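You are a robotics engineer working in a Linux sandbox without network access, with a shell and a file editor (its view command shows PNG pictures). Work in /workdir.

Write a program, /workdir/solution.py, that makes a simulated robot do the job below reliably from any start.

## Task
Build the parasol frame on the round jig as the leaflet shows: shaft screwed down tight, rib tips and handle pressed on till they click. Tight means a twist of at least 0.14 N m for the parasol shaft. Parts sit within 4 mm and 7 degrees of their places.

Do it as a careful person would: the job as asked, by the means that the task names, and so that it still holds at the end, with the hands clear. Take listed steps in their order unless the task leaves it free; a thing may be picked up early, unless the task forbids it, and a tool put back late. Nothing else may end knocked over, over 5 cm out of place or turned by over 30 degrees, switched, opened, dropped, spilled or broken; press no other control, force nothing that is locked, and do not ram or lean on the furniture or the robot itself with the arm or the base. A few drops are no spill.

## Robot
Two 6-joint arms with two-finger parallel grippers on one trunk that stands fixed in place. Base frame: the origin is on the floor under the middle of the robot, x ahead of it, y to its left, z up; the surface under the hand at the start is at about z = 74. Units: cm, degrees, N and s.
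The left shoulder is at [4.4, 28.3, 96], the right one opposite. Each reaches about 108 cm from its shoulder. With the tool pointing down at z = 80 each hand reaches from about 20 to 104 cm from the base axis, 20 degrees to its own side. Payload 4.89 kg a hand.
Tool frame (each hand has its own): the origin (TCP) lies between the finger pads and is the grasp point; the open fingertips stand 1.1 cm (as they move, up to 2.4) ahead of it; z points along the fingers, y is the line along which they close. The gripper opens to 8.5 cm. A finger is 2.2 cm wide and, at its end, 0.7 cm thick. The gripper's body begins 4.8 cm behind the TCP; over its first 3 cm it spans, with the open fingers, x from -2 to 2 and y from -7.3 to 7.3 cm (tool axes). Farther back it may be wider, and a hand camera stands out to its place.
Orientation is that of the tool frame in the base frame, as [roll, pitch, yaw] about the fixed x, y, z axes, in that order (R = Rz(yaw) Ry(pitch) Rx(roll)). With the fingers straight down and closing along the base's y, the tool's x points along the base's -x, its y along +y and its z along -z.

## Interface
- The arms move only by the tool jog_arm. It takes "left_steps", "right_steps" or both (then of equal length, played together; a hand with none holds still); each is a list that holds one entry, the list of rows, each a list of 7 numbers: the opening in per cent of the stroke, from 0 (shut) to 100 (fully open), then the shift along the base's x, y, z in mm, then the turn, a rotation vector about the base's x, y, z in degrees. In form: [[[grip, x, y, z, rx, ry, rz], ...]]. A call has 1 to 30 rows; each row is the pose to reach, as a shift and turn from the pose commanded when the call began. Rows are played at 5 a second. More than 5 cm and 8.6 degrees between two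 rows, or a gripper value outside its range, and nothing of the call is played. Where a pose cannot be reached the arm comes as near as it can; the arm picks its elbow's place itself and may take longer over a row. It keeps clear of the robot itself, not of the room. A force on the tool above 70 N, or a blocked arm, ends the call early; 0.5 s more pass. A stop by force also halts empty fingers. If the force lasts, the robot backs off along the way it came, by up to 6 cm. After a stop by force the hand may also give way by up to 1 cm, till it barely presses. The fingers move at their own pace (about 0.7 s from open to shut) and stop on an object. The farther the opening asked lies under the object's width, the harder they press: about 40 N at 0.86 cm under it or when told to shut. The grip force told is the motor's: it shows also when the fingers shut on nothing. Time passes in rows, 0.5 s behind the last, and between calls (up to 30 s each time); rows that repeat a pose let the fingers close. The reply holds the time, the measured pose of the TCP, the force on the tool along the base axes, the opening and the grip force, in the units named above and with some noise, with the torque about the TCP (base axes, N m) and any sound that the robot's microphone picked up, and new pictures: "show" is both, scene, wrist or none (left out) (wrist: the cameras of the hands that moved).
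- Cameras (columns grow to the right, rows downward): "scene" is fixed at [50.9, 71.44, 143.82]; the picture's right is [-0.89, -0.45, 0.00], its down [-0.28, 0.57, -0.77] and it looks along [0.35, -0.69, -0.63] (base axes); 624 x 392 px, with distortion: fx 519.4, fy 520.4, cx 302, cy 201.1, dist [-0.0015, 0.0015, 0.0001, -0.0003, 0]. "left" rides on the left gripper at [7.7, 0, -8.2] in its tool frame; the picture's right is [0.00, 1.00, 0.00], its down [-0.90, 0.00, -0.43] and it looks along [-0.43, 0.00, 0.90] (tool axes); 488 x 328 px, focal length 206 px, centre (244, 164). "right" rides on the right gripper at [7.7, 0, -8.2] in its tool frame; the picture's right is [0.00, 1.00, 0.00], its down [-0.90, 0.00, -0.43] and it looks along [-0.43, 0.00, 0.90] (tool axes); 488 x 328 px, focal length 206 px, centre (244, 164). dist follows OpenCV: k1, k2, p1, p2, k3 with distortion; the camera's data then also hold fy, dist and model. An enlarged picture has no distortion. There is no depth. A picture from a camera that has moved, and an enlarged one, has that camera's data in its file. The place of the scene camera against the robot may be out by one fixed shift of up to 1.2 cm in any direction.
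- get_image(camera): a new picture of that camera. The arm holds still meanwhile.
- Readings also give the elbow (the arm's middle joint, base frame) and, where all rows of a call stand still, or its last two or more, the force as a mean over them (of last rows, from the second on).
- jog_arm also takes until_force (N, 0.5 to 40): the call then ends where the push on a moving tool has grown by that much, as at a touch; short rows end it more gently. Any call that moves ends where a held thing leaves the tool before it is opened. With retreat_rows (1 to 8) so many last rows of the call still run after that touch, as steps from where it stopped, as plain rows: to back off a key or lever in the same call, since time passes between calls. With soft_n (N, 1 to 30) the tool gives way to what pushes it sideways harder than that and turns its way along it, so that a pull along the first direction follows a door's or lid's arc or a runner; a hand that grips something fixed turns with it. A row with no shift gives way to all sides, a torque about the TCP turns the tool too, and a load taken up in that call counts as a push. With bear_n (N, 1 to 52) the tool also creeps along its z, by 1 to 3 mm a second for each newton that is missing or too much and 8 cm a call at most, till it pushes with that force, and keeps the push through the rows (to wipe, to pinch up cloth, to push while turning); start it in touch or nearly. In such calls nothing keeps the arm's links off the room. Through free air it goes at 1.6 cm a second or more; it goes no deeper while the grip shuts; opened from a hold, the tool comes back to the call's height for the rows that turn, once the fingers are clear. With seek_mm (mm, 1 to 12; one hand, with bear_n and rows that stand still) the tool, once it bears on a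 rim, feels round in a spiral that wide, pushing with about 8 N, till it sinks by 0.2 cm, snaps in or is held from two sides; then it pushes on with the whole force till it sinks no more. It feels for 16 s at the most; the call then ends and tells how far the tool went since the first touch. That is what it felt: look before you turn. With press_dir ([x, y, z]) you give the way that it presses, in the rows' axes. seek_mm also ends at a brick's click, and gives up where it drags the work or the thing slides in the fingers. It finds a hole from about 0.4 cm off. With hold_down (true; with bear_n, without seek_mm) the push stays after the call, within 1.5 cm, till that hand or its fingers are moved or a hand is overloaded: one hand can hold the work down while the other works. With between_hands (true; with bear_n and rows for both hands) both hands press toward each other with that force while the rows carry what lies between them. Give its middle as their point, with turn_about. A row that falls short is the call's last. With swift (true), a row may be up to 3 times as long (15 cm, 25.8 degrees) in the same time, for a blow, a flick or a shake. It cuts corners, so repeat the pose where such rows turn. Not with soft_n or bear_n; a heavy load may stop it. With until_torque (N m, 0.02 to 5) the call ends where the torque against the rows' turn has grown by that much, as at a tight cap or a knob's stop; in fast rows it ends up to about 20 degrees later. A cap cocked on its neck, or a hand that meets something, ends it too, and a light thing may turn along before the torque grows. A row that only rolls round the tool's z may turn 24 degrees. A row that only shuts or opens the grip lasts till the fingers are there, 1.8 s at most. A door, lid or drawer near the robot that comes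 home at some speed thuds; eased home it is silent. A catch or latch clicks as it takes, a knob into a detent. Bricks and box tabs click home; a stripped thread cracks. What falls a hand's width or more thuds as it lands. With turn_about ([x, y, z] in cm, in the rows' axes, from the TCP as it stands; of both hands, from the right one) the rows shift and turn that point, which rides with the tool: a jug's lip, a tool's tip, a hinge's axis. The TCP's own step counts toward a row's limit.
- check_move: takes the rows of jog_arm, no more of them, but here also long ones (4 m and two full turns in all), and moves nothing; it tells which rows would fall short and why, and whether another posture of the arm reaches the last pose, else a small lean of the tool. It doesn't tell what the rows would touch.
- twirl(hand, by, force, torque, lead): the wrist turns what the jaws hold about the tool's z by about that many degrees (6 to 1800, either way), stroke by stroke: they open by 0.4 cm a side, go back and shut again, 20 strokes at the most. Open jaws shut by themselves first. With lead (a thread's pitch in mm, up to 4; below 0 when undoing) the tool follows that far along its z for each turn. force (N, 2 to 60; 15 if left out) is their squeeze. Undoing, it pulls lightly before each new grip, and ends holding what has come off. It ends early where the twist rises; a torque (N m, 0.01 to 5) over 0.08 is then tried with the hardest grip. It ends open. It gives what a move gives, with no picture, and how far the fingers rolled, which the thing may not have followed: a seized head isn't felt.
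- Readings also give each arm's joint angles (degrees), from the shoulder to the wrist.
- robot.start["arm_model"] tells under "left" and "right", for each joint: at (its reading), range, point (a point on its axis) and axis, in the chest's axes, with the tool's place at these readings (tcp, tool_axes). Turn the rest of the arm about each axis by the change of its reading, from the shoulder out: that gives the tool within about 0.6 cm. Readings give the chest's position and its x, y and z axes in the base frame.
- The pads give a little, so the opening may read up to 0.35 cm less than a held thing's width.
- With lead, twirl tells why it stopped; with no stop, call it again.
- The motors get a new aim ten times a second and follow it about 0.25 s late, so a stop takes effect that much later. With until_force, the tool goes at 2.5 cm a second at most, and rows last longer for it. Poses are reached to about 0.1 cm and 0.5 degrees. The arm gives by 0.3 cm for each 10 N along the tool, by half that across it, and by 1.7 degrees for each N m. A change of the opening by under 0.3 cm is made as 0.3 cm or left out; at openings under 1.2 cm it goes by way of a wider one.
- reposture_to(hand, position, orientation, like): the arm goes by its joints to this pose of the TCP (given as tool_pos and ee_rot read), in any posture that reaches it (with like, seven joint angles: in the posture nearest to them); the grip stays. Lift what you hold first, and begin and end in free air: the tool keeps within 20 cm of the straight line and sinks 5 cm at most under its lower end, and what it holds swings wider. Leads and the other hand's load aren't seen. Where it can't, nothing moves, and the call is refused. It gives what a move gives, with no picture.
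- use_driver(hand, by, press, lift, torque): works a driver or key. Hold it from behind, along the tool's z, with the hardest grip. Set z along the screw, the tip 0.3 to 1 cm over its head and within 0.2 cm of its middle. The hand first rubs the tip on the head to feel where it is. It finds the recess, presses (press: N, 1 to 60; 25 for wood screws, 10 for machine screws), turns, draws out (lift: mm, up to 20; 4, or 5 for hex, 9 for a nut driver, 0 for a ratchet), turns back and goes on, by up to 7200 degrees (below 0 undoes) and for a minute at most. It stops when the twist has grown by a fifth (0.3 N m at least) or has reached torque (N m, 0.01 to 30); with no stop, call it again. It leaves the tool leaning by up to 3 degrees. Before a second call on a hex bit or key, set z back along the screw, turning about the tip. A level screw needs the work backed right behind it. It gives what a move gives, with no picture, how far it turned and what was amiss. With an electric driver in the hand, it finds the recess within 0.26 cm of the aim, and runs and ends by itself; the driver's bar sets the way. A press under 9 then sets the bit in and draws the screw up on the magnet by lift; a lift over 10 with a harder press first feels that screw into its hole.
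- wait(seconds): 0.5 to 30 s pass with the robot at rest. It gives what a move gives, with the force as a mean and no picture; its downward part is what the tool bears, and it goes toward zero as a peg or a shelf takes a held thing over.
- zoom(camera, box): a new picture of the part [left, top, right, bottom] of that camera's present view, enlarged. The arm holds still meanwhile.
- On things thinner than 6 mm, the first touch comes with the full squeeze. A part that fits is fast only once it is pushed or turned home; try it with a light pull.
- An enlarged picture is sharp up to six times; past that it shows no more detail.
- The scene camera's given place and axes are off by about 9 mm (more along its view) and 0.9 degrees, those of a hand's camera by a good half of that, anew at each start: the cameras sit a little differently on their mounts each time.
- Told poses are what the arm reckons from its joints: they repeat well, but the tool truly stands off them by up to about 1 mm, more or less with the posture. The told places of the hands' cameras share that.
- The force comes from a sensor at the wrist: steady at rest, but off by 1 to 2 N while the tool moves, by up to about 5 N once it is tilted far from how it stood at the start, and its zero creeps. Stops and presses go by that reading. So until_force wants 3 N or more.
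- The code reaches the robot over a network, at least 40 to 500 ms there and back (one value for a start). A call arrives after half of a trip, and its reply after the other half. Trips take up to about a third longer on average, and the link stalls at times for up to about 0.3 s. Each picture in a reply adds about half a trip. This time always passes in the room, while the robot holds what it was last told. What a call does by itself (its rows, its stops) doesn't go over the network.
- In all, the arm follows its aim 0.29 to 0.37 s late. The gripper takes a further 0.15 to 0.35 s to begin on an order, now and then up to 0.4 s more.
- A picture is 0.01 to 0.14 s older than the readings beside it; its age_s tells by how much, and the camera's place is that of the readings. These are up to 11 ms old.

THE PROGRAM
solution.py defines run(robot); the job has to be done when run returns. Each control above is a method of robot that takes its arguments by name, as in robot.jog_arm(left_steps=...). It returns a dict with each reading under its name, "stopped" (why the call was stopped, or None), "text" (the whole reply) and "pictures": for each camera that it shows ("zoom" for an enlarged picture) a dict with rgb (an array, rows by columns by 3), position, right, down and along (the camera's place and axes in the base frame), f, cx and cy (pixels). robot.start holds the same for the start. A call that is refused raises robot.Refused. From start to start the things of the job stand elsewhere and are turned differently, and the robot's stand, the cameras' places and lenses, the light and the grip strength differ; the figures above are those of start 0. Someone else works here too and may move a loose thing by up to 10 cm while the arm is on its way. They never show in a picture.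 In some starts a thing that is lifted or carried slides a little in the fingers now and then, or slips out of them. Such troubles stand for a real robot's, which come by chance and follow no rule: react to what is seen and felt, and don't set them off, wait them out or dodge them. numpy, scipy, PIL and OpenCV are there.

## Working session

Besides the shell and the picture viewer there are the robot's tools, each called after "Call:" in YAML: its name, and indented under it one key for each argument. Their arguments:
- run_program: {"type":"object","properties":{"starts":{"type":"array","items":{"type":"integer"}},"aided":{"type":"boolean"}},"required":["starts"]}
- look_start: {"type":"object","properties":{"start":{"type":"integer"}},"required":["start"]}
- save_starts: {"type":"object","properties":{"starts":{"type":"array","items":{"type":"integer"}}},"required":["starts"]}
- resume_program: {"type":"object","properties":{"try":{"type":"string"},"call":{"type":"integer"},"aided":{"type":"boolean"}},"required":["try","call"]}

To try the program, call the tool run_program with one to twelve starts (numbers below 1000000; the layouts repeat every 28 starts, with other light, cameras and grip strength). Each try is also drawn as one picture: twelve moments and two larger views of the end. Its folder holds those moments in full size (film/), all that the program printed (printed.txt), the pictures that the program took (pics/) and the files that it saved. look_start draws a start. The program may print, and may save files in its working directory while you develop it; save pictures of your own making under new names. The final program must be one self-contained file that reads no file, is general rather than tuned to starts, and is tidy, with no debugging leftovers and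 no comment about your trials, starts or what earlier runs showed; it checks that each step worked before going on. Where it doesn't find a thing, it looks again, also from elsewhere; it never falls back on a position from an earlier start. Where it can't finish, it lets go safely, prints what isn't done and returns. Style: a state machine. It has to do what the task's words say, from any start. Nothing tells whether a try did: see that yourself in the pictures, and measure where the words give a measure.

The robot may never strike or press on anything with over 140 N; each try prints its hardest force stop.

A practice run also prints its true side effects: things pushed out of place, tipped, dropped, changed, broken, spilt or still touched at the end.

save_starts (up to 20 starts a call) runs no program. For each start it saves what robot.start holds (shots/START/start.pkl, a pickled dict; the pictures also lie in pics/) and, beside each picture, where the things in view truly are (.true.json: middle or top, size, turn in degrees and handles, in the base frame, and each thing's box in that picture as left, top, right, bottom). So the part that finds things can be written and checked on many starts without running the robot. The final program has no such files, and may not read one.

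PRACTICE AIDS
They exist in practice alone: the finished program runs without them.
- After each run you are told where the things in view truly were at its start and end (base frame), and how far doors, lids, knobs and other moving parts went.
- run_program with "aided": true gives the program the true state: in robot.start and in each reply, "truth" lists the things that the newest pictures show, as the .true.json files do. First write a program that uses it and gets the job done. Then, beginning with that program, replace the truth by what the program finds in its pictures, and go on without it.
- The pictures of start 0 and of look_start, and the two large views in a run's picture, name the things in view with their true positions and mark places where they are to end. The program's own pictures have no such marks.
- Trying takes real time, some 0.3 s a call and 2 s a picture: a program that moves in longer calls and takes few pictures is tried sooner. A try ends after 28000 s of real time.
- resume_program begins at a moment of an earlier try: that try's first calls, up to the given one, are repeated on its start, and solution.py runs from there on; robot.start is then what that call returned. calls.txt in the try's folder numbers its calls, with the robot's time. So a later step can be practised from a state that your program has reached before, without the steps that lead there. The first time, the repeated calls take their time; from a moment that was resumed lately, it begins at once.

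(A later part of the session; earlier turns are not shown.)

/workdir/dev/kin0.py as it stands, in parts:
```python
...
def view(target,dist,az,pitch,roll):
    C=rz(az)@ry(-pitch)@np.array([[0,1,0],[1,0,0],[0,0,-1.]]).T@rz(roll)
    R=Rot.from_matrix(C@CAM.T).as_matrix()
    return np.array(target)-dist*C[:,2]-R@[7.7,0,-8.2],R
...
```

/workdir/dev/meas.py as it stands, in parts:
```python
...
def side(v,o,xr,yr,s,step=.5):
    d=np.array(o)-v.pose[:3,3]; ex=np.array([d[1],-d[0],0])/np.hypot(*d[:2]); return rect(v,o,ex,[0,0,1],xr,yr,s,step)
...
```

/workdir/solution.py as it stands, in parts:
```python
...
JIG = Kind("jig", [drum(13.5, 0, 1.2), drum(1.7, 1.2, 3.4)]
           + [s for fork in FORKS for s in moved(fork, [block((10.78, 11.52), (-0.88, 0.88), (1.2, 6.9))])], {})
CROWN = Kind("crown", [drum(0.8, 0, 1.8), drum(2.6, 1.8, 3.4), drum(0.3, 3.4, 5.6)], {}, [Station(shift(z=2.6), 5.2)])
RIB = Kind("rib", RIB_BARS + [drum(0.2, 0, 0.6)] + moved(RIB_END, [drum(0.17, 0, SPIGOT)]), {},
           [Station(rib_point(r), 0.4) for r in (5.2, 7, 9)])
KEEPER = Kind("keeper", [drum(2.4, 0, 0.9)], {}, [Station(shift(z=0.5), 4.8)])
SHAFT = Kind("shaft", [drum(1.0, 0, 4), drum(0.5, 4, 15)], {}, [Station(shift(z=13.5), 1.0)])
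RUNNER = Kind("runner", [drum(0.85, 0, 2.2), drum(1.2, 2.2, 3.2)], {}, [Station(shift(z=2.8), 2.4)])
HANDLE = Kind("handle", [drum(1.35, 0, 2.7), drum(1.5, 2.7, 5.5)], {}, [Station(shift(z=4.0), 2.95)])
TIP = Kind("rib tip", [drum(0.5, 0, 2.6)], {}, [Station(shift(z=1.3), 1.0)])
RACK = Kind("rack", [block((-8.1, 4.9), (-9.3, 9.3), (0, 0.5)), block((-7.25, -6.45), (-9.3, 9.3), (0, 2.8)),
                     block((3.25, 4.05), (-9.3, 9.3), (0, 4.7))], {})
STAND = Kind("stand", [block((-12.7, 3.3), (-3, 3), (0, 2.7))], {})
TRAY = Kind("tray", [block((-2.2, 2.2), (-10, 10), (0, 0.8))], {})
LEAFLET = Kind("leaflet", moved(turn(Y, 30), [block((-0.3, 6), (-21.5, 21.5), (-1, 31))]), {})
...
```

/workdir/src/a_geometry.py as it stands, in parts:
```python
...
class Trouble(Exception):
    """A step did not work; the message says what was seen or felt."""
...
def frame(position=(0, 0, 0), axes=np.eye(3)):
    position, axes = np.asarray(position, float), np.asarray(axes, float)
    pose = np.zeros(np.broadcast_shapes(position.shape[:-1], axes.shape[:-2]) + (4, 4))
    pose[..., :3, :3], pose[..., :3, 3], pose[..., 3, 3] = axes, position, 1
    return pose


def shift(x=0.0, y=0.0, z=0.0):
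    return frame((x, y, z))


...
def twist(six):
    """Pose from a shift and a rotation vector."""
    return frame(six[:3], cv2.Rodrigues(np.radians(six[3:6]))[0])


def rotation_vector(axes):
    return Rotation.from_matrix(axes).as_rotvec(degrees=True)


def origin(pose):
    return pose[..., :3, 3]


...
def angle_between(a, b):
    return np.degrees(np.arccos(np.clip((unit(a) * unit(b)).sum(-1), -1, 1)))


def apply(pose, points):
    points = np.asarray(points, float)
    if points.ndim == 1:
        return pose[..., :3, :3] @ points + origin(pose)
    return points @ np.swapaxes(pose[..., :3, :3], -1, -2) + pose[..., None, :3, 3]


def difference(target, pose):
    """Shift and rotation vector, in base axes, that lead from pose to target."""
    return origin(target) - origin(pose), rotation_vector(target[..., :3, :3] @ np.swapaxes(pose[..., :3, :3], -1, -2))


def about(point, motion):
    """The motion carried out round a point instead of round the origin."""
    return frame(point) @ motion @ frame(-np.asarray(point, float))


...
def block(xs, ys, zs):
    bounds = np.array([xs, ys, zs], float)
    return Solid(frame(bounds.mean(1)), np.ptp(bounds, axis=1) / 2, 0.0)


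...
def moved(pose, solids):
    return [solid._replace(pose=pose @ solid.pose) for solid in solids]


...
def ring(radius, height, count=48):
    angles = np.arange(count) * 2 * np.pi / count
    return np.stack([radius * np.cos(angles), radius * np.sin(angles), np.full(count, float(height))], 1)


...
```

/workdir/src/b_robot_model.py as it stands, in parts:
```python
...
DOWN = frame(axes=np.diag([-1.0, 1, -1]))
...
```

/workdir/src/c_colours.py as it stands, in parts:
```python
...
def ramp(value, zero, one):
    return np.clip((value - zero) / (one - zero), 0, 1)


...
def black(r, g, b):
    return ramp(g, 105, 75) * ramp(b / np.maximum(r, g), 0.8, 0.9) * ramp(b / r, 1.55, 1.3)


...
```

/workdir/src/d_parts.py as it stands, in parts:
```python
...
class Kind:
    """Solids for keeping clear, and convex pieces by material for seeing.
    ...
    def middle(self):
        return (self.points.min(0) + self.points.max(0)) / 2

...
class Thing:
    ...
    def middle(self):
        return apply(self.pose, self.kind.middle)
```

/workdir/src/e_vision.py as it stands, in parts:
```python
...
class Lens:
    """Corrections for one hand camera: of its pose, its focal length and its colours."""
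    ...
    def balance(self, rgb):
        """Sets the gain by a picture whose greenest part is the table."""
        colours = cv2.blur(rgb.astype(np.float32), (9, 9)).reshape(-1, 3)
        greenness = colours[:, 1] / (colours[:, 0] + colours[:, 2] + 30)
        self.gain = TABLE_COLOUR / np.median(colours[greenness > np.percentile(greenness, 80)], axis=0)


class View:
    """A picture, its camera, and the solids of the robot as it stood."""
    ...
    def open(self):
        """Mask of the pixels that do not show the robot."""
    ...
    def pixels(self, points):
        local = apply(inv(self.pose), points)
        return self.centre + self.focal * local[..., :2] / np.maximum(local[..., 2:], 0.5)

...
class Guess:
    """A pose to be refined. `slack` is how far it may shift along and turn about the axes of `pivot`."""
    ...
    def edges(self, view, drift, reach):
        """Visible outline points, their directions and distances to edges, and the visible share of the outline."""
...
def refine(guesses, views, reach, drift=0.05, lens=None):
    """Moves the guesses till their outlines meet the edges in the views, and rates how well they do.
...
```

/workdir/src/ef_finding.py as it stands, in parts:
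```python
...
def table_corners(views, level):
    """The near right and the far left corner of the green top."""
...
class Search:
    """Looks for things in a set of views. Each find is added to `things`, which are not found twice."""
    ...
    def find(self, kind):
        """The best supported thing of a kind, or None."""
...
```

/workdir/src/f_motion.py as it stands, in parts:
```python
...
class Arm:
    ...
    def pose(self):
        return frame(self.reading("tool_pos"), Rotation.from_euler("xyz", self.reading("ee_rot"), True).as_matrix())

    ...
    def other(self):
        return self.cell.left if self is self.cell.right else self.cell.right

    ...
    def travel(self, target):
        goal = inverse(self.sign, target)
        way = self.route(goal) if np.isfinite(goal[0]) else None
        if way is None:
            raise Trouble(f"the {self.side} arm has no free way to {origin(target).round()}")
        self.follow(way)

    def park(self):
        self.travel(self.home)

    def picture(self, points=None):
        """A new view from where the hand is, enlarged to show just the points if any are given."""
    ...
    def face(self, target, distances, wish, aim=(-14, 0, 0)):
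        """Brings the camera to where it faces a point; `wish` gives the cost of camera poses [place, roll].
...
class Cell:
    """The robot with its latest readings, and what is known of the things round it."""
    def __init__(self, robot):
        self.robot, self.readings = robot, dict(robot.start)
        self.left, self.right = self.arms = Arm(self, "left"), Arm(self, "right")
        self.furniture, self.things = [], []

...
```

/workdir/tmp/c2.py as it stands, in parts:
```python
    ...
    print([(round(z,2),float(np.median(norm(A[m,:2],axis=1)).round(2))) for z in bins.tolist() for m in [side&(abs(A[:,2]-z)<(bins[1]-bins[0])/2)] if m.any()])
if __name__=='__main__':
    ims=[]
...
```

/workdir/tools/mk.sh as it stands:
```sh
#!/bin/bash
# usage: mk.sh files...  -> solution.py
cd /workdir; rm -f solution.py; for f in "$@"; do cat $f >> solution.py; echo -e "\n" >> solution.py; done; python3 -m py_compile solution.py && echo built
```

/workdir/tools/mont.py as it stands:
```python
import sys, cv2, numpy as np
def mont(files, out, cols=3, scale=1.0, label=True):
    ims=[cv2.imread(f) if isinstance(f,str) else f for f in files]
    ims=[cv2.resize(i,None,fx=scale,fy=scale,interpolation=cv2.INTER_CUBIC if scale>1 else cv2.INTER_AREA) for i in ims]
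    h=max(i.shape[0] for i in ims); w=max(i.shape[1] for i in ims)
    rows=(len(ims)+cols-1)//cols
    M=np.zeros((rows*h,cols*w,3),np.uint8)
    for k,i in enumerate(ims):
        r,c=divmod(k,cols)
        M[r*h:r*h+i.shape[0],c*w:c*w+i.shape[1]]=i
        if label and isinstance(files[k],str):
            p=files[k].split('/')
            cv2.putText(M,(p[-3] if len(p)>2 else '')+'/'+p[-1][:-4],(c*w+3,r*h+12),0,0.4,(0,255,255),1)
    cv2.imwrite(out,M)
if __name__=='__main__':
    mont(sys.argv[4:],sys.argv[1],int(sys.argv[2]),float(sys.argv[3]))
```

```bash
cd /workdir && cat > src/h_survey.py <<'E'
# ---------------------------------------------------------------- getting to know the workplace

TABLE_HEIGHT = 74.0
TALLEST_THING = 27.0
CALIBRATION_AIMS = [(-18, 0, 0), (-14, 28, 0), (-14, -28, 0), (-20, 0, 0), (-5, 30, 0), (-5, -30, 0), (-18, 0, 0)]
INVENTORY = {LEAFLET: 1, RACK: 1, STAND: 1, TRAY: 1, CROWN: 1, HANDLE: 1, RUNNER: 1, SHAFT: 1, KEEPER: 1, TIP: 6, RIB: 6}


def novelty(cameras, views):
    """How far camera poses are from the most alike of the views, in cm and degrees."""
    return np.min([norm(origin(cameras) - origin(view.pose), axis=-1) + angle_between(cameras[..., :3, 2], view.pose[:3, 2])
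                   + 0.3 * angle_between(cameras[..., :3, 0], view.pose[:3, 0]) for view in views] or [0], axis=0)


def lean(poses):
    return angle_between(poses[..., :3, 2], -Z)


def furnish(cell, views, level):
    """Takes the table's place from the views. It stands in a corner, with a door frame before it in the right wall."""
    (front, right, _), (back, _, _) = cell.table = table_corners(views, level)
    cell.furniture = [block((0, 200), (-200, 200), (0, level)), block((back, 200), (-200, 200), (0, 250)),
                      block((0, 200), (-200, right), (0, 250)), block((0, front - 6), (-200, right + 3), (0, 250))]


def unexplored(cell):
    """A stand-in for whatever may be on the table."""
    near, far = cell.table
    return Thing(Kind("unknown", [block(*zip(near, far + TALLEST_THING * Z))], {}), frame())


def orient(cell):
    """Finds the table and the jig, and calibrates both hand cameras on the jig."""
    overview = [arm.first_view for arm in cell.arms]
    for arm in cell.arms:
        arm.opening = 1.5
        arm.travel(shift(68, -20 * arm.sign, 114) @ DOWN)
        overview.append(arm.picture())
        arm.lens.balance(overview[-1].raw)
    furnish(cell, overview, TABLE_HEIGHT)
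    jig = Search(overview, cell.table, [], drift=0.6).find(JIG)
    if jig is None:
        raise Trouble("the jig is not in sight")
    cell.things, guesses = [unexplored(cell)], []
    for arm in cell.arms:
        arm.other.park()
        views = []
        for aim in CALIBRATION_AIMS:
            arm.face(jig.middle, (38, 44, 52), lambda cameras: (lean(cameras) / 40) ** 2 - novelty(cameras, views) / 20, aim)
            views.append(arm.picture(apply(jig.pose, JIG.points)))
        guesses.append(Guess(JIG, jig.pose, (2, 2, 0.3, 0, 0, 5)))
        for reach in (1.2, 0.3):
            refine(guesses[-1:], views, reach, lens=arm.lens)
        if guesses[-1].support < 0.6:
            raise Trouble(f"the {arm.side} camera's pictures of the jig do not agree")
    offset, rotation = difference(guesses[1].pose, guesses[0].pose)
    jig.pose = about(jig.middle, twist(np.r_[offset, rotation] / 2)) @ guesses[0].pose
    return jig


def survey(cell, jig, fixed, earlier):
    """Looks over the whole table, from other places than in the earlier views, and finds the loose things anew."""
    known = [thing for thing in cell.things if thing.kind in INVENTORY]
    (_, right, level), (_, left, _) = cell.table
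    views = []
    for y in np.linspace(left - 20, right + 14, 10):
        arm = cell.left if y > jig.middle[1] else cell.right
        arm.other.park()
        arm.face(np.array([jig.middle[0], y, level]), (32, 38, 44),
                 lambda cameras: (lean(cameras) / 22) ** 2 + cameras[..., 2, 3] / 10 - novelty(cameras, earlier + views) / 25,
                 aim=(-8, 0, 0))
        views.append(arm.picture())
    furnish(cell, views, origin(jig.pose)[2])
    search = Search(views, cell.table, [jig] + fixed)
    for kind, count in INVENTORY.items():
        for _ in range(count - sum(thing.kind is kind for thing in fixed)):
            if not search.find(kind):
                search.things += [thing for thing in known if thing.kind is kind and not kind.stations]
                break
    cell.things = search.things
    return views
E
cat > dev/log.py <<'E'
import pickle,time,traceback
np.set_printoptions(precision=2,suppress=True,linewidth=200)
LOG=[]; TAG=['']; TRUTH={}; EXTRA={}
def six(M): return np.r_[origin(M),rotation_vector(M[:3,:3])]
_call=Cell.call
def call(self,control,**a):
    r=_call(self,control,**a)
    if r.get('pictures') and control in('zoom','get_image'):
        p=list(r['pictures'].values())[0]; arm=getattr(self,a['camera'])
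        LOG.append(dict(p,tag=TAG[0],side=a['camera'],read={k:v for k,v in self.readings.items() if k not in('pictures','text','arm_model')},
                        lens=(arm.lens.mount,arm.lens.scale,arm.lens.gain),things=[(t.kind.name,t.pose.copy()) for t in self.things]))
    return r
Cell.call=call
def dump(robot):
    pickle.dump(dict(log=LOG,start=robot.start,**EXTRA),open('log.pkl','wb'))
E
cat > dev/s1.py <<'E'
def run(robot):
    try:
        c=Cell(robot); TAG[0]='orient'; t=time.process_time()
        jig=orient(c); print('jig',six(jig.pose),c.readings['t'],round(time.process_time()-t))
        for a in c.arms: print(six(a.lens.mount),round(a.lens.scale,4),a.lens.gain)
        TAG[0]='survey'; t=time.process_time()
        survey(c,jig,[],[]); print(c.table,c.readings['t'],round(time.process_time()-t))
        print([(t.kind.name,*t.middle.round(1).tolist()) for t in c.things])
    finally: dump(robot)
E
python3 - <<'E'
p='/workdir/src/c_colours.py'; s=open(p).read()
s=s.replace('''    return ramp(g, 105, 75) * ramp(b / np.maximum(r, g), 0.8, 0.9) * ramp(b / r, 1.55, 1.3)''','''    return ramp(g, 105, 75) * ramp((b + 20) / (np.maximum(r, g) + 20), 0.82, 0.9) * ramp(b / r, 1.55, 1.3)''')
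open(p,'w').write(s)
p='/workdir/src/f_motion.py'; s=open(p).read()
s=s.replace("self.furniture, self.things = [], []","self.table, self.furniture, self.things = None, [], []")
open(p,'w').write(s)
E
mv src/ef_finding.py src/f_finding.py; mv src/f_motion.py src/g_motion.py; mv src/g_planning.py src/i_planning.py; ls src; tools/mk.sh src/*.py dev/log.py dev/s1.py
```

```text
a_geometry.py
b_robot_model.py
c_colours.py
d_parts.py
e_vision.py
f_finding.py
g_motion.py
h_survey.py
i_planning.py
built
```

Call:
run_program:
  starts: [4]
  aided: true

```text
start 4: the program ran to its end; ended at 172 s after 65 calls; force stops 0; side effects: none; picture: runs/015_start4/film.png
truly, at the start (base frame, cm): red crown middle [77.0, -16.3, 76.8], turned -26.0 degrees; parasol rib middle [93.2, 30.0, 78.2], turned -29.0 degrees; parasol rib middle [91.7, 27.2, 78.2], turned -29.0 degrees; parasol rib middle [90.3, 24.5, 78.2], turned -29.0 degrees; parasol rib middle [88.8, 21.8, 78.2], turned -29.0 degrees; parasol rib middle [87.3, 19.1, 78.2], turned -29.0 degrees; parasol rib middle [85.8, 16.3, 78.2], turned -29.0 degrees; keeper disc middle [96.1, -53.1, 74.4], turned -15.0 degrees; red runner middle [74.1, -51.9, 75.6], turned 167.0 degrees; red rib tip middle [81.4, -26.6, 75.2], turned -82.0 degrees; red rib tip middle [81.8, -29.6, 75.2], turned -82.0 degrees; red rib tip middle [82.3, -32.7, 75.2], turned -82.0 degrees; red rib tip middle [82.7, -35.8, 75.2], turned -82.0 degrees; red rib tip middle [83.2, -38.8, 75.2], turned -82.0 degrees; red rib tip middle [83.6, -41.9, 75.2], turned -82.0 degrees; parasol shaft middle [101.4, -40.5, 81.9], turned -93.0 degrees
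truly, at the end (base frame, cm): red crown middle [77.0, -16.3, 76.8], turned -26.0 degrees; parasol rib middle [93.2, 30.0, 78.2], turned -29.0 degrees; parasol rib middle [91.7, 27.2, 78.2], turned -29.0 degrees; parasol rib middle [90.3, 24.5, 78.2], turned -29.0 degrees; parasol rib middle [88.8, 21.8, 78.2], turned -29.0 degrees; parasol rib middle [87.3, 19.1, 78.2], turned -29.0 degrees; parasol rib middle [85.8, 16.3, 78.2], turned -29.0 degrees; keeper disc middle [96.1, -53.1, 74.4], turned -15.0 degrees; red runner middle [74.1, -51.9, 75.6], turned 167.0 degrees; red rib tip middle [81.4, -26.6, 75.2], turned -82.0 degrees; red rib tip middle [81.8, -29.6, 75.2], turned -82.0 degrees; red rib tip middle [82.3, -32.7, 75.2], turned -82.0 degrees; red rib tip middle [82.7, -35.8, 75.2], turned -82.0 degrees; red rib tip middle [83.2, -38.8, 75.2], turned -82.0 degrees; red rib tip middle [83.6, -41.9, 75.2], turned -82.0 degrees; parasol shaft middle [101.4, -40.5, 81.9], turned -93.0 degrees
jig [92.26 -3.98 73.97 -0.01  0.03 60.05] 110.8 2
[ 0.21 -0.28  0.2   0.07 -0.11 -0.19] 1.003 [0.97 1.02 1.04]
[ 0.47  0.07  0.15 -0.31  0.31  0.12] 1.0029 [0.96 0.98 0.98]
(array([ 71.5 , -64.  ,  73.97]), array([130.  ,  56.  ,  73.97])) 172.2 16
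[('jig', 92.3, -4.0, 77.4), ('leaflet', 114.4, -2.5, 87.4), ('rack', 88.3, 23.9, 76.4), ('stand', 101.6, -35.5, 75.3), ('tray', 82.5, -34.2, 74.5), ('crown', 77.0, -16.3, 75.7), ('handle', 93.5, -20.8, 75.4), ('runner', 74.1, -52.0, 75.6), ('shaft', 105.4, 10.5, 75.5), ('keeper disc', 96.1, -53.1, 74.8), ('rib tip', 82.2, -32.8, 75.2), ('rib tip', 82.7, -35.9, 75.2), ('rib tip', 81.8, -29.8, 75.2), ('rib tip', 83.5, -42.1, 75.3), ('rib tip', 81.4, -26.7, 75.3), ('rib tip', 83.0, -38.9, 75.2), ('rib', 129.5, -31.7, 74.2), ('rib', 129.1, -56.7, 74.2)]
```

```bash
cd /workdir && cat > dev/off.py <<'E'
import glob,pickle,sys,time,json
for f in sorted(glob.glob('/workdir/src/*.py')): exec(compile(open(f).read(),f,'exec'))
sys.path.insert(0,'/workdir/tools')
from mont import mont
np.set_printoptions(precision=2,suppress=True,linewidth=200)
KINDS={k.name:k for k in (JIG,*INVENTORY)}
def load(run):
    D=pickle.load(open(glob.glob(f'/workdir/runs/{run}/log.pkl')[-1],'rb')); V=[]
    for l in D['log']:
        class Rb: start=dict(D['start'],**l['read'])
        c=Cell(Rb); v=View(l,Lens(*l['lens']),c.left.solids+c.right.solids); v.tag=l['tag']; v.side=l['side']; v.read=l['read']; v.cell=c
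        v.things=[Thing(KINDS[n],p) for n,p in l['things'] if n in KINDS]; V.append(v)
    return D,V
def show(v,gs=(),s=1,reach=.2,label=''):
    im=cv2.resize((255*np.clip(v.rgb[...,::-1]/230,0,1)**.8).astype('u1'),None,fx=s,fy=s,interpolation=cv2.INTER_CUBIC)
    for g in gs:
        if isinstance(g,Thing): g=Guess(g.kind,g.pose,RESTING,around=[x for t in gs if t is not g for x in moved(t.pose,t.kind.solids)])
        P,F,O,_=g.edges(v,np.zeros(3),reach)
        for p,f,o in zip(P,F,O):
            cv2.circle(im,tuple(np.round((v.pixels(p)+.5)*s-.5).astype(int).tolist()),1 if s>1 else 0,(0,255,255) if o==o else (255,0,255),-1)
            if o==o and s>1: cv2.circle(im,tuple(np.round((v.pixels(p+o*f)+.5)*s-.5).astype(int).tolist()),0,(255,255,0))
    if v.pose[2,1]>0: im=im[::-1,::-1].copy()
    cv2.putText(im,label,(3,14),0,.5*s,(255,255,255),s)
    return im
def six(M): return np.r_[origin(M),rotation_vector(M[:3,:3])]
def truths(n):
    T={}
    for f in glob.glob(f'/workdir/shots/{n%28}/pics/*.true.json'):
        for t in json.load(open(f))['things']: T[t['name'],tuple(t['centre'])]=t
    return list(T.values())
E
cat > tools/sv.py <<'E'
exec(open('/workdir/dev/off.py').read())
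D,V=load(sys.argv[1]); idx=eval(sys.argv[2]); over=len(sys.argv)>5 and sys.argv[5]=='o'
mont([show(V[i],V[i].things if over else [],label=f'{i%len(V)} {V[i].side[0]} {V[i].tag}') for i in idx],'/workdir/tmp/m.png',int(sys.argv[3]),float(sys.argv[4]))
E
python3 tools/sv.py 015_start4 "range(2,26)" 5 0.8
```

```text
(no output)
```

View /workdir/tmp/m.png

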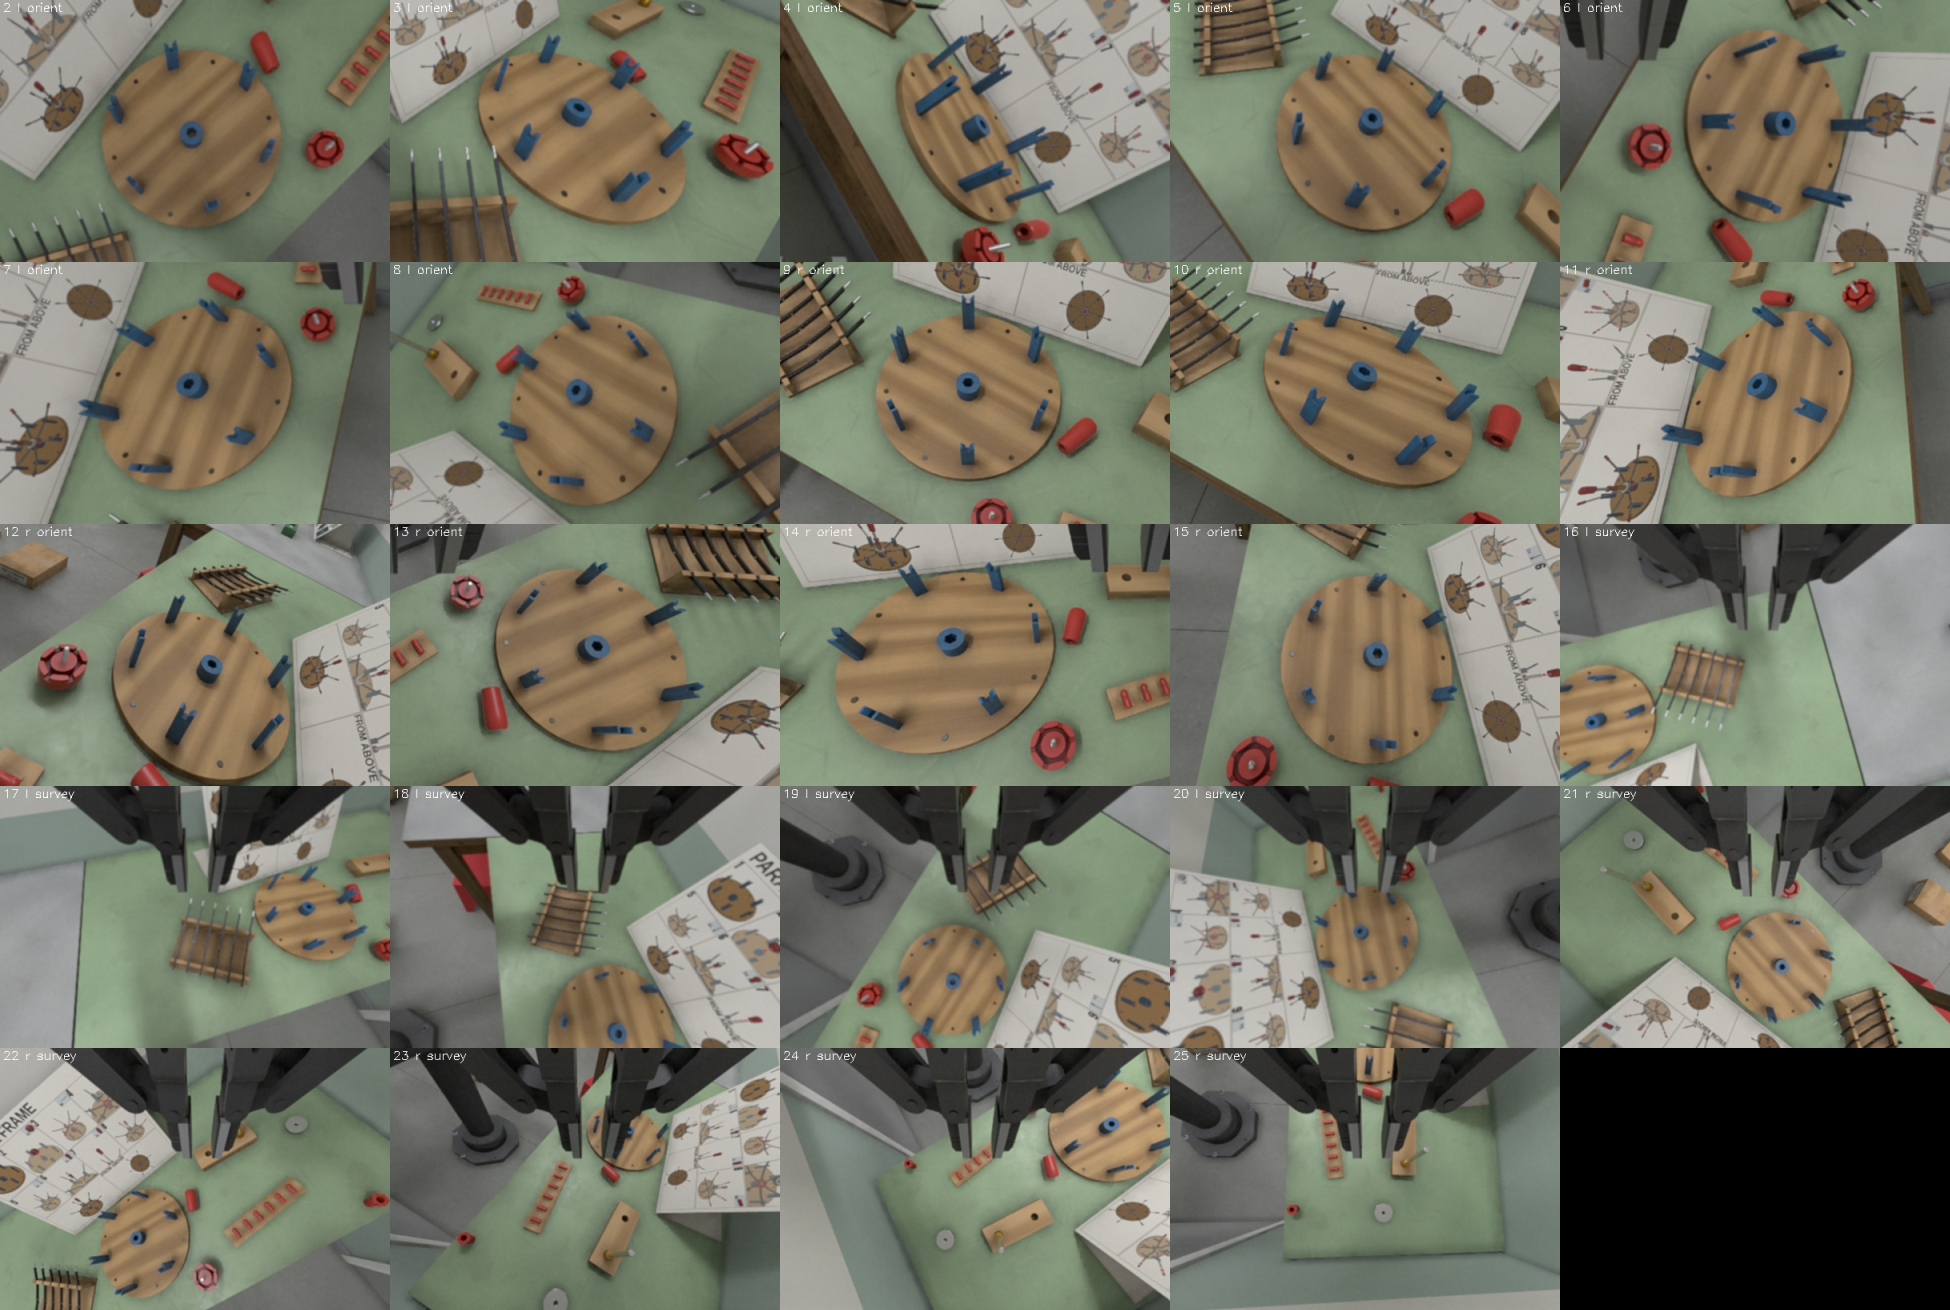

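```bash
cd /workdir && python3 - <<'E'
p='/workdir/src/h_survey.py'; s=open(p).read()
a=s.index("    for y in np.linspace(left - 20"); b=s.index("    furnish(cell, views, origin")
s=s[:a]+'''    for y in np.linspace(left - 22, right + 16, 9):
        arm, patch = cell.left if y > jig.middle[1] else cell.right, shift(jig.middle[0], y, level)
        arm.other.park()
        arm.face(origin(patch), (36, 42, 48),
                 lambda cameras: ((lean(cameras) - 28) / 13) ** 2 + cameras[..., 2, 3] / 20
                 - novelty(cameras, earlier + views) / 30)
        views += [arm.picture(), arm.picture(apply(patch, ring(13, 0)))]
'''+s[b:]
open(p,'w').write(s)
E
sed -i '/print(\[(t.kind.name/d' dev/s1.py; tools/mk.sh src/*.py dev/log.py dev/s1.py
```

```text
built
```

Call:
run_program:
  starts: [0,5,8,9,11,13]
  aided: true

```text
start 0: the program ran to its end; ended at 183 s after 77 calls; force stops 0; side effects: none; picture: runs/016_start0/film.png
truly, at the start (base frame, cm): red crown middle [67.4, -12.4, 76.8], turned -132.0 degrees; parasol rib middle [82.2, 34.0, 78.2], turned -19.0 degrees; parasol rib middle [81.2, 31.0, 78.2], turned -19.0 degrees; parasol rib middle [80.2, 28.1, 78.2], turned -19.0 degrees; parasol rib middle [79.2, 25.2, 78.2], turned -19.0 degrees; parasol rib middle [78.2, 22.2, 78.2], turned -19.0 degrees; parasol rib middle [77.2, 19.3, 78.2], turned -19.0 degrees; keeper disc middle [97.6, -43.8, 74.4], turned -157.0 degrees; red runner middle [94.3, -7.9, 75.6], turned 33.0 degrees; red rib tip middle [67.8, -24.3, 75.2], turned -87.0 degrees; red rib tip middle [67.9, -27.4, 75.2], turned -87.0 degrees; red rib tip middle [68.1, -30.5, 75.2], turned -87.0 degrees; red rib tip middle [68.3, -33.6, 75.2], turned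 -87.0 degrees; red rib tip middle [68.4, -36.7, 75.2], turned -87.0 degrees; red rib tip middle [68.6, -39.8, 75.2], turned -87.0 degrees; parasol shaft middle [75.8, -25.2, 81.9], turned -91.0 degrees
truly, at the end (base frame, cm): red crown middle [67.4, -12.4, 76.8], turned -132.0 degrees; parasol rib middle [82.2, 34.0, 78.2], turned -19.0 degrees; parasol rib middle [81.2, 31.0, 78.2], turned -19.0 degrees; parasol rib middle [80.2, 28.1, 78.2], turned -19.0 degrees; parasol rib middle [79.2, 25.2, 78.2], turned -19.0 degrees; parasol rib middle [78.2, 22.2, 78.2], turned -19.0 degrees; parasol rib middle [77.2, 19.3, 78.2], turned -19.0 degrees; keeper disc middle [97.6, -43.8, 74.4], turned -157.0 degrees; red runner middle [94.3, -7.9, 75.6], turned 33.0 degrees; red rib tip middle [67.8, -24.3, 75.2], turned -87.0 degrees; red rib tip middle [67.9, -27.4, 75.2], turned -87.0 degrees; red rib tip middle [68.1, -30.5, 75.2], turned -87.0 degrees; red rib tip middle [68.3, -33.6, 75.2], turned -87.0 degrees; red rib tip middle [68.4, -36.7, 75.2], turned -87.0 degrees; red rib tip middle [68.6, -39.8, 75.2], turned -87.0 degrees; parasol shaft middle [75.8, -25.2, 81.9], turned -91.0 degrees
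jig [82.24  1.   73.95  0.08  0.03 60.03] 117.0 6
[-0.2   0.05  0.1  -0.28  0.3   0.05] 1.0014 [0.99 1.01 1.07]
[ 0.03 -0.24 -0.26 -0.43 -0.74 -0.68] 1.0041 [1.04 1.03 1.04]
(array([ 61.5 , -59.  ,  73.95]), array([120.  ,  61.  ,  73.95])) 183.2 14

start 5: the program ran to its end; ended at 178 s after 75 calls; force stops 0; side effects: none; picture: runs/016_start5/film.png
truly, at the start (base frame, cm): red crown middle [72.1, -56.0, 76.8], turned -95.0 degrees; parasol rib middle [71.5, 26.3, 78.2], turned 9.0 degrees; parasol rib middle [72.0, 23.2, 78.2], turned 9.0 degrees; parasol rib middle [72.5, 20.2, 78.2], turned 9.0 degrees; parasol rib middle [73.1, 17.1, 78.2], turned 9.0 degrees; parasol rib middle [73.6, 14.1, 78.2], turned 9.0 degrees; parasol rib middle [74.1, 11.0, 78.2], turned 9.0 degrees; keeper disc middle [85.3, -30.5, 74.4], turned -158.0 degrees; red runner middle [91.7, -22.6, 75.6], turned -44.0 degrees; red rib tip middle [70.3, -31.0, 75.2], turned -87.0 degrees; red rib tip middle [70.5, -34.1, 75.2], turned -87.0 degrees; red rib tip middle [70.6, -37.2, 75.2], turned -87.0 degrees; red rib tip middle [70.8, -40.3, 75.2], turned -87.0 degrees; red rib tip middle [70.9, -43.4, 75.2], turned -87.0 degrees; red rib tip middle [71.1, -46.5, 75.2], turned -87.0 degrees; parasol shaft middle [86.1, -51.3, 81.9], turned -62.0 degrees
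truly, at the end (base frame, cm): red crown middle [72.1, -56.0, 76.8], turned -95.0 degrees; parasol rib middle [71.5, 26.3, 78.2], turned 9.0 degrees; parasol rib middle [72.0, 23.2, 78.2], turned 9.0 degrees; parasol rib middle [72.5, 20.2, 78.2], turned 9.0 degrees; parasol rib middle [73.1, 17.1, 78.2], turned 9.0 degrees; parasol rib middle [73.6, 14.1, 78.2], turned 9.0 degrees; parasol rib middle [74.1, 11.0, 78.2], turned 9.0 degrees; keeper disc middle [85.3, -30.5, 74.4], turned -158.0 degrees; red runner middle [91.7, -22.6, 75.6], turned -44.0 degrees; red rib tip middle [70.3, -31.0, 75.2], turned -87.0 degrees; red rib tip middle [70.5, -34.1, 75.2], turned -87.0 degrees; red rib tip middle [70.6, -37.2, 75.2], turned -87.0 degrees; red rib tip middle [70.8, -40.3, 75.2], turned -87.0 degrees; red rib tip middle [70.9, -43.4, 75.2], turned -87.0 degrees; red rib tip middle [71.1, -46.5, 75.2], turned -87.0 degrees; parasol shaft middle [86.1, -51.3, 81.9], turned -62.0 degrees
jig [82.29 -9.04 73.96  0.05 -0.01 60.01] 109.0 3
[-0.13 -0.46  0.15 -0.23 -0.51  0.54] 1.0018 [1.03 1.02 1.03]
[ 0.39 -0.07 -0.29  0.06 -0.3   0.13] 1.0 [0.93 0.91 0.89]
(array([ 61.5 , -69.  ,  73.96]), array([120.  ,  51.  ,  73.96])) 177.4 16

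start 8: the program ran to its end; ended at 182 s after 76 calls; force stops 0; side effects: none; picture: runs/016_start8/film.png
truly, at the start (base frame, cm): red crown middle [81.9, -21.5, 76.8], turned -141.0 degrees; parasol rib middle [88.0, 41.5, 78.2], turned -16.0 degrees; parasol rib middle [87.2, 38.5, 78.2], turned -16.0 degrees; parasol rib middle [86.3, 35.6, 78.2], turned -16.0 degrees; parasol rib middle [85.4, 32.6, 78.2], turned -16.0 degrees; parasol rib middle [84.6, 29.6, 78.2], turned -16.0 degrees; parasol rib middle [83.7, 26.6, 78.2], turned -16.0 degrees; keeper disc middle [76.7, -12.3, 74.4], turned -13.0 degrees; red runner middle [90.5, -36.6, 75.6], turned -123.0 degrees; red rib tip middle [73.0, -28.6, 75.2], turned -93.0 degrees; red rib tip middle [72.8, -31.7, 75.2], turned -93.0 degrees; red rib tip middle [72.7, -34.8, 75.2], turned -93.0 degrees; red rib tip middle [72.5, -37.9, 75.2], turned -93.0 degrees; red rib tip middle [72.4, -41.0, 75.2], turned -93.0 degrees; red rib tip middle [72.2, -44.1, 75.2], turned -93.0 degrees; parasol shaft middle [93.3, -26.5, 81.9], turned -83.0 degrees
truly, at the end (base frame, cm): red crown middle [81.9, -21.5, 76.8], turned -141.0 degrees; parasol rib middle [88.0, 41.5, 78.2], turned -16.0 degrees; parasol rib middle [87.2, 38.5, 78.2], turned -16.0 degrees; parasol rib middle [86.3, 35.6, 78.2], turned -16.0 degrees; parasol rib middle [85.4, 32.6, 78.2], turned -16.0 degrees; parasol rib middle [84.6, 29.6, 78.2], turned -16.0 degrees; parasol rib middle [83.7, 26.6, 78.2], turned -16.0 degrees; keeper disc middle [76.7, -12.3, 74.4], turned -13.0 degrees; red runner middle [90.5, -36.6, 75.6], turned -123.0 degrees; red rib tip middle [73.0, -28.6, 75.2], turned -93.0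 degrees; red rib tip middle [72.8, -31.7, 75.2], turned -93.0 degrees; red rib tip middle [72.7, -34.8, 75.2], turned -93.0 degrees; red rib tip middle [72.5, -37.9, 75.2], turned -93.0 degrees; red rib tip middle [72.4, -41.0, 75.2], turned -93.0 degrees; red rib tip middle [72.2, -44.1, 75.2], turned -93.0 degrees; parasol shaft middle [93.3, -26.5, 81.9], turned -83.0 degrees
jig [87.26  1.04 73.97  0.07 -0.08 60.03] 111.7 7
[ 0.36  0.02  0.41  0.37  0.25 -0.24] 1.0019 [0.89 0.85 0.78]
[-0.33  0.15 -0.17  0.25 -0.35 -0.84] 1.0032 [1.21 1.19 1.1 ]
(array([ 66.5 , -59.  ,  73.97]), array([125.  ,  61.  ,  73.97])) 182.2 15

start 9: the program ran to its end; ended at 168 s after 72 calls; force stops 0; side effects: none; picture: runs/016_start9/film.png
truly, at the start (base frame, cm): red crown middle [83.7, -45.5, 76.8], turned 4.0 degrees; parasol rib middle [97.4, 42.2, 78.2], turned -22.0 degrees; parasol rib middle [96.2, 39.4, 78.2], turned -22.0 degrees; parasol rib middle [95.1, 36.5, 78.2], turned -22.0 degrees; parasol rib middle [94.0, 33.6, 78.2], turned -22.0 degrees; parasol rib middle [92.8, 30.7, 78.2], turned -22.0 degrees; parasol rib middle [91.7, 27.8, 78.2], turned -22.0 degrees; keeper disc middle [94.7, -16.6, 74.4], turned -92.0 degrees; red runner middle [74.3, -11.9, 75.6], turned 90.0 degrees; red rib tip middle [76.1, -26.1, 75.2], turned -98.0 degrees; red rib tip middle [75.7, -29.2, 75.2], turned -98.0 degrees; red rib tip middle [75.3, -32.3, 75.2], turned -98.0 degrees; red rib tip middle [74.8, -35.3, 75.2], turned -98.0 degrees; red rib tip middle [74.4, -38.4, 75.2], turned -98.0 degrees; red rib tip middle [74.0, -41.5, 75.2], turned -98.0 degrees; parasol shaft middle [86.0, -32.1, 81.9], turned -97.0 degrees
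truly, at the end (base frame, cm): red crown middle [83.7, -45.5, 76.8], turned 4.0 degrees; parasol rib middle [97.4, 42.2, 78.2], turned -22.0 degrees; parasol rib middle [96.2, 39.4, 78.2], turned -22.0 degrees; parasol rib middle [95.1, 36.5, 78.2], turned -22.0 degrees; parasol rib middle [94.0, 33.6, 78.2], turned -22.0 degrees; parasol rib middle [92.8, 30.7, 78.2], turned -22.0 degrees; parasol rib middle [91.7, 27.8, 78.2], turned -22.0 degrees; keeper disc middle [94.7, -16.6, 74.4], turned -92.0 degrees; red runner middle [74.3, -11.9, 75.6], turned 90.0 degrees; red rib tip middle [76.1, -26.1, 75.2], turned -98.0 degrees; red rib tip middle [75.7, -29.2, 75.2], turned -98.0 degrees; red rib tip middle [75.3, -32.3, 75.2], turned -98.0 degrees; red rib tip middle [74.8, -35.3, 75.2], turned -98.0 degrees; red rib tip middle [74.4, -38.4, 75.2], turned -98.0 degrees; red rib tip middle [74.0, -41.5, 75.2], turned -98.0 degrees; parasol shaft middle [86.0, -32.1, 81.9], turned -97.0 degrees
jig [87.18  0.97 73.94  0.02  0.05 60.01] 109.7 4
[-0.07  0.27 -0.3  -0.26  0.27  0.24] 0.9998 [0.91 0.92 0.92]
[-0.25 -0.04  0.63  0.01  0.4   0.55] 1.0036 [0.84 0.82 0.82]
(array([ 66.5 , -59.  ,  73.94]), array([124.5 ,  61.  ,  73.94])) 168.2 16

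start 11: the program ran to its end; ended at 188 s after 75 calls; force stops 0; side effects: none; picture: runs/016_start11/film.png
truly, at the start (base frame, cm): red crown middle [91.4, -31.1, 76.8], turned 86.0 degrees; parasol rib middle [83.1, 31.1, 78.2], turned -5.0 degrees; parasol rib middle [82.8, 28.0, 78.2], turned -5.0 degrees; parasol rib middle [82.6, 24.9, 78.2], turned -5.0 degrees; parasol rib middle [82.3, 21.8, 78.2], turned -5.0 degrees; parasol rib middle [82.1, 18.7, 78.2], turned -5.0 degrees; parasol rib middle [81.8, 15.6, 78.2], turned -5.0 degrees; keeper disc middle [94.4, -60.4, 74.4], turned -85.0 degrees; red runner middle [88.3, -37.7, 75.6], turned -101.0 degrees; red rib tip middle [79.8, -36.7, 75.2], turned -119.0 degrees; red rib tip middle [78.3, -39.4, 75.2], turned -119.0 degrees; red rib tip middle [76.8, -42.1, 75.2], turned -119.0 degrees; red rib tip middle [75.3, -44.8, 75.2], turned -119.0 degrees; red rib tip middle [73.7, -47.5, 75.2], turned -119.0 degrees; red rib tip middle [72.2, -50.2, 75.2], turned -119.0 degrees; parasol shaft middle [105.5, -49.9, 81.9], turned -80.0 degrees
truly, at the end (base frame, cm): red crown middle [91.4, -31.1, 76.8], turned 86.0 degrees; parasol rib middle [83.1, 31.1, 78.2], turned -5.0 degrees; parasol rib middle [82.8, 28.0, 78.2], turned -5.0 degrees; parasol rib middle [82.6, 24.9, 78.2], turned -5.0 degrees; parasol rib middle [82.3, 21.8, 78.2], turned -5.0 degrees; parasol rib middle [82.1, 18.7, 78.2], turned -5.0 degrees; parasol rib middle [81.8, 15.6, 78.2], turned -5.0 degrees; keeper disc middle [94.4, -60.4, 74.4], turned -85.0 degrees; red runner middle [88.3, -37.7, 75.6], turned -101.0 degrees; red rib tip middle [79.8, -36.7, 75.2], turned -119.0 degrees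; red rib tip middle [78.3, -39.4, 75.2], turned -119.0 degrees; red rib tip middle [76.8, -42.1, 75.2], turned -119.0 degrees; red rib tip middle [75.3, -44.8, 75.2], turned -119.0 degrees; red rib tip middle [73.7, -47.5, 75.2], turned -119.0 degrees; red rib tip middle [72.2, -50.2, 75.2], turned -119.0 degrees; parasol shaft middle [105.5, -49.9, 81.9], turned -80.0 degrees
jig [ 87.16 -14.05  73.93  -0.1   -0.02  -0.  ] 112.5 3
[ 0.3  -0.22  0.01  0.23 -0.09  0.37] 0.9993 [0.84 0.79 0.76]
[ 0.12  0.96  0.2   0.35  0.69 -0.15] 1.0017 [0.93 0.89 0.86]
(array([ 66.5 , -74.  ,  73.93]), array([124.5 ,  46.  ,  73.93])) 187.8 14

start 13: the program ran to its end; ended at 210 s after 74 calls; force stops 0; side effects: none; picture: runs/016_start13/film.png
truly, at the start (base frame, cm): red crown middle [91.8, -29.9, 76.8], turned 100.0 degrees; parasol rib middle [83.3, 33.5, 78.2], turned -4.0 degrees; parasol rib middle [83.1, 30.4, 78.2], turned -4.0 degrees; parasol rib middle [82.9, 27.3, 78.2], turned -4.0 degrees; parasol rib middle [82.7, 24.3, 78.2], turned -4.0 degrees; parasol rib middle [82.5, 21.2, 78.2], turned -4.0 degrees; parasol rib middle [82.3, 18.1, 78.2], turned -4.0 degrees; keeper disc middle [79.6, -25.4, 74.4], turned 106.0 degrees; red runner middle [87.8, -22.9, 75.6], turned -121.0 degrees; red rib tip middle [71.8, -26.9, 75.2], turned -90.0 degrees; red rib tip middle [71.8, -30.0, 75.2], turned -90.0 degrees; red rib tip middle [71.8, -33.1, 75.2], turned -90.0 degrees; red rib tip middle [71.8, -36.2, 75.2], turned -90.0 degrees; red rib tip middle [71.9, -39.3, 75.2], turned -90.0 degrees; red rib tip middle [71.9, -42.4, 75.2], turned -90.0 degrees; parasol shaft middle [102.5, -26.0, 81.9], turned -121.0 degrees
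truly, at the end (base frame, cm): red crown middle [91.8, -29.9, 76.8], turned 100.0 degrees; parasol rib middle [83.3, 33.5, 78.2], turned -4.0 degrees; parasol rib middle [83.1, 30.4, 78.2], turned -4.0 degrees; parasol rib middle [82.9, 27.3, 78.2], turned -4.0 degrees; parasol rib middle [82.7, 24.3, 78.2], turned -4.0 degrees; parasol rib middle [82.5, 21.2, 78.2], turned -4.0 degrees; parasol rib middle [82.3, 18.1, 78.2], turned -4.0 degrees; keeper disc middle [79.6, -25.4, 74.4], turned 106.0 degrees; red runner middle [87.8, -22.9, 75.6], turned -121.0 degrees; red rib tip middle [71.8, -26.9, 75.2], turned -90.0 degrees; red rib tip middle [71.8, -30.0, 75.2], turned -90.0 degrees; red rib tip middle [71.8, -33.1, 75.2], turned -90.0 degrees; red rib tip middle [71.8, -36.2, 75.2], turned -90.0 degrees; red rib tip middle [71.9, -39.3, 75.2], turned -90.0 degrees; red rib tip middle [71.9, -42.4, 75.2], turned -90.0 degrees; parasol shaft middle [102.5, -26.0, 81.9], turned -121.0 degrees
jig [87.17  0.93 73.95  0.    0.09 -0.01] 130.7 6
[-0.02  0.43 -0.38 -0.91  0.42  0.13] 0.9973 [0.84 0.89 0.91]
[ 0.27 -0.37  0.01  0.01  0.17  0.02] 1.0026 [0.9  0.98 1.07]
(array([ 66.5 , -59.  ,  73.95]), array([125.  ,  61.  ,  73.95])) 208.3 14
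```

```bash
cd /workdir && cat > tools/ts.py <<'E'
exec(open('/workdir/dev/off.py').read())
def check(run,verbose=True):
    n=int(run.split('start')[1]); D,V=load(run); vs=[v for v in V if v.tag=='survey'][:18]; T=truths(n)
    tb=table_corners(vs,73.96); t0=time.time()
    S=Search(vs,tb,[]); rec=[]; _t=S.test
    def test(*a): g=_t(*a); rec.append(g); return g
    S.test=test; out=[]
    for kind,cnt in {JIG:1,**INVENTORY}.items():
        o=[]
        for i in range(cnt+1):
            rec.clear(); th=S.find(kind); g=max(rec,key=lambda g:g.support*min(g.seen,1),default=None)
            if i==cnt or not th:
                o.append('(%.2f)'%(g.support*min(g.seen,1) if g else 0)+('FALSE%s'%th.middle if th else '' if i==cnt else 'MISS'))
                if th: S.things.pop()
                break
            c=[norm(np.array(t['centre'])[:2]-th.middle[:2]) for t in T if t['name'].endswith(kind.name)]
            o.append('%.2f'%g.support+('!%.1f'%min(c) if c and min(c)>(1.4 if kind is RIB else .3) else ''))
        out.append(kind.name[-5:]+' '+' '.join(o))
    print(n,' | '.join(out).replace('0.','.'),round(time.time()-t0)); return S,vs
if __name__=='__main__':
    LAY=pickle.load(open('/workdir/tmp/lay.pkl','rb')) if glob.glob('/workdir/tmp/lay.pkl') else {}
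    for run in sys.argv[1:]:
        run=run.split('/')[-1]; S,vs=check(run); LAY[int(run.split('start')[1])]=[(t.kind.name,t.pose) for t in S.things]
    pickle.dump(LAY,open('/workdir/tmp/lay.pkl','wb'))
    mont([show(v,S.things) for v in vs[1::2]],'/workdir/tmp/m.png',3,1.3)
E
python3 tools/ts.py runs/016*
```

```text
0 jig .84 (.04) | aflet .69 (.37) | rack .91 (.28) | stand .94 (.26) | tray .95 (.00) | crown .98 (.39) | andle 1.00 (.28) | unner 1.00 (.49) | shaft .56!46.2 (.37) |  disc .88 (.36) | b tip 1.00 1.00 1.00 1.00 .99 .95 (.14) | rib .89 .88 .83 .82 .81 .78 (.45) 25
11 jig .84 (.01) | aflet (.27)MISS | rack .89 (.58)FALSE[107.95 -45.71  76.32] | stand .99 (.35) | tray .89 (.46) | crown .98 (.31) | andle 1.00 (.32) | unner .99 (.46) | shaft (.29)MISS |  disc 1.00 (.36) | b tip 1.00 1.00 1.00 .99 .96 .97 (.07) | rib .89 .87 .86 .86 .85 .84 (.44) 21
13 jig .83 (.03) | aflet .73 (.01) | rack .89 (.41) | stand .98 (.27) | tray .98 (.28) | crown .98 (.40) | andle 1.00 (.36) | unner 1.00 (.44) | shaft (.39)MISS |  disc 1.00 (.65)FALSE[101.39  3.61  75.47] | b tip 1.00 1.00 1.00 .99 .99 1.00 (.38) | rib .83 .75 .75 .70 .70 .68 (.60)FALSE[ 78.88 -58.53  74.16] 23
5 jig .83 (.01) | aflet .73 (.04) | rack .92 (.32) | stand .89 (.15) | tray .95 (.15) | crown .99 (.41) | andle 1.00 (.32) | unner 1.00 (.21) | shaft (.48)MISS |  disc 1.00 (.61)FALSE[101.33  15.37  75.43] | b tip 1.00 .99 .98 1.00 .99 .99 (.64)FALSE[ 71.68 -54.82  74.46] | rib .92 .83 .82 .82 .63 (.49)MISS 23
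8 jig .89 (.01) | aflet .75 (.01) | rack .86 (.37) | stand .96 (.40) | tray .97 (.12) | crown .98 (.30) | andle 1.00 (.32) | unner 1.00 (.43) | shaft (.50)MISS |  disc 1.00 (.37) | b tip .99 .99 .99 .99 .99 .99 (.21) | rib .94 .93 .92 .88 .86 .85 (.54)FALSE[ 76.48 -58.27  74.16] 23
9 jig .85 (.04) | aflet .64 (.06) | rack .91 (.32) | stand .95 (.19) | tray .97 (.39) | crown .97 (.38) | andle 1.00 (.52)FALSE[ 84.56 -46.31  75.36] | unner 1.00 (.79)FALSE[ 84.07 -47.45  75.55] | shaft (.45)MISS |  disc 1.00 (.31) | b tip 1.00 1.00 1.00 .99 .98 1.00 (.74)FALSE[ 83.48 -44.79  74.45] | rib .78 .77 .77 .72 .68 .53!88.4 (.48) 25
```

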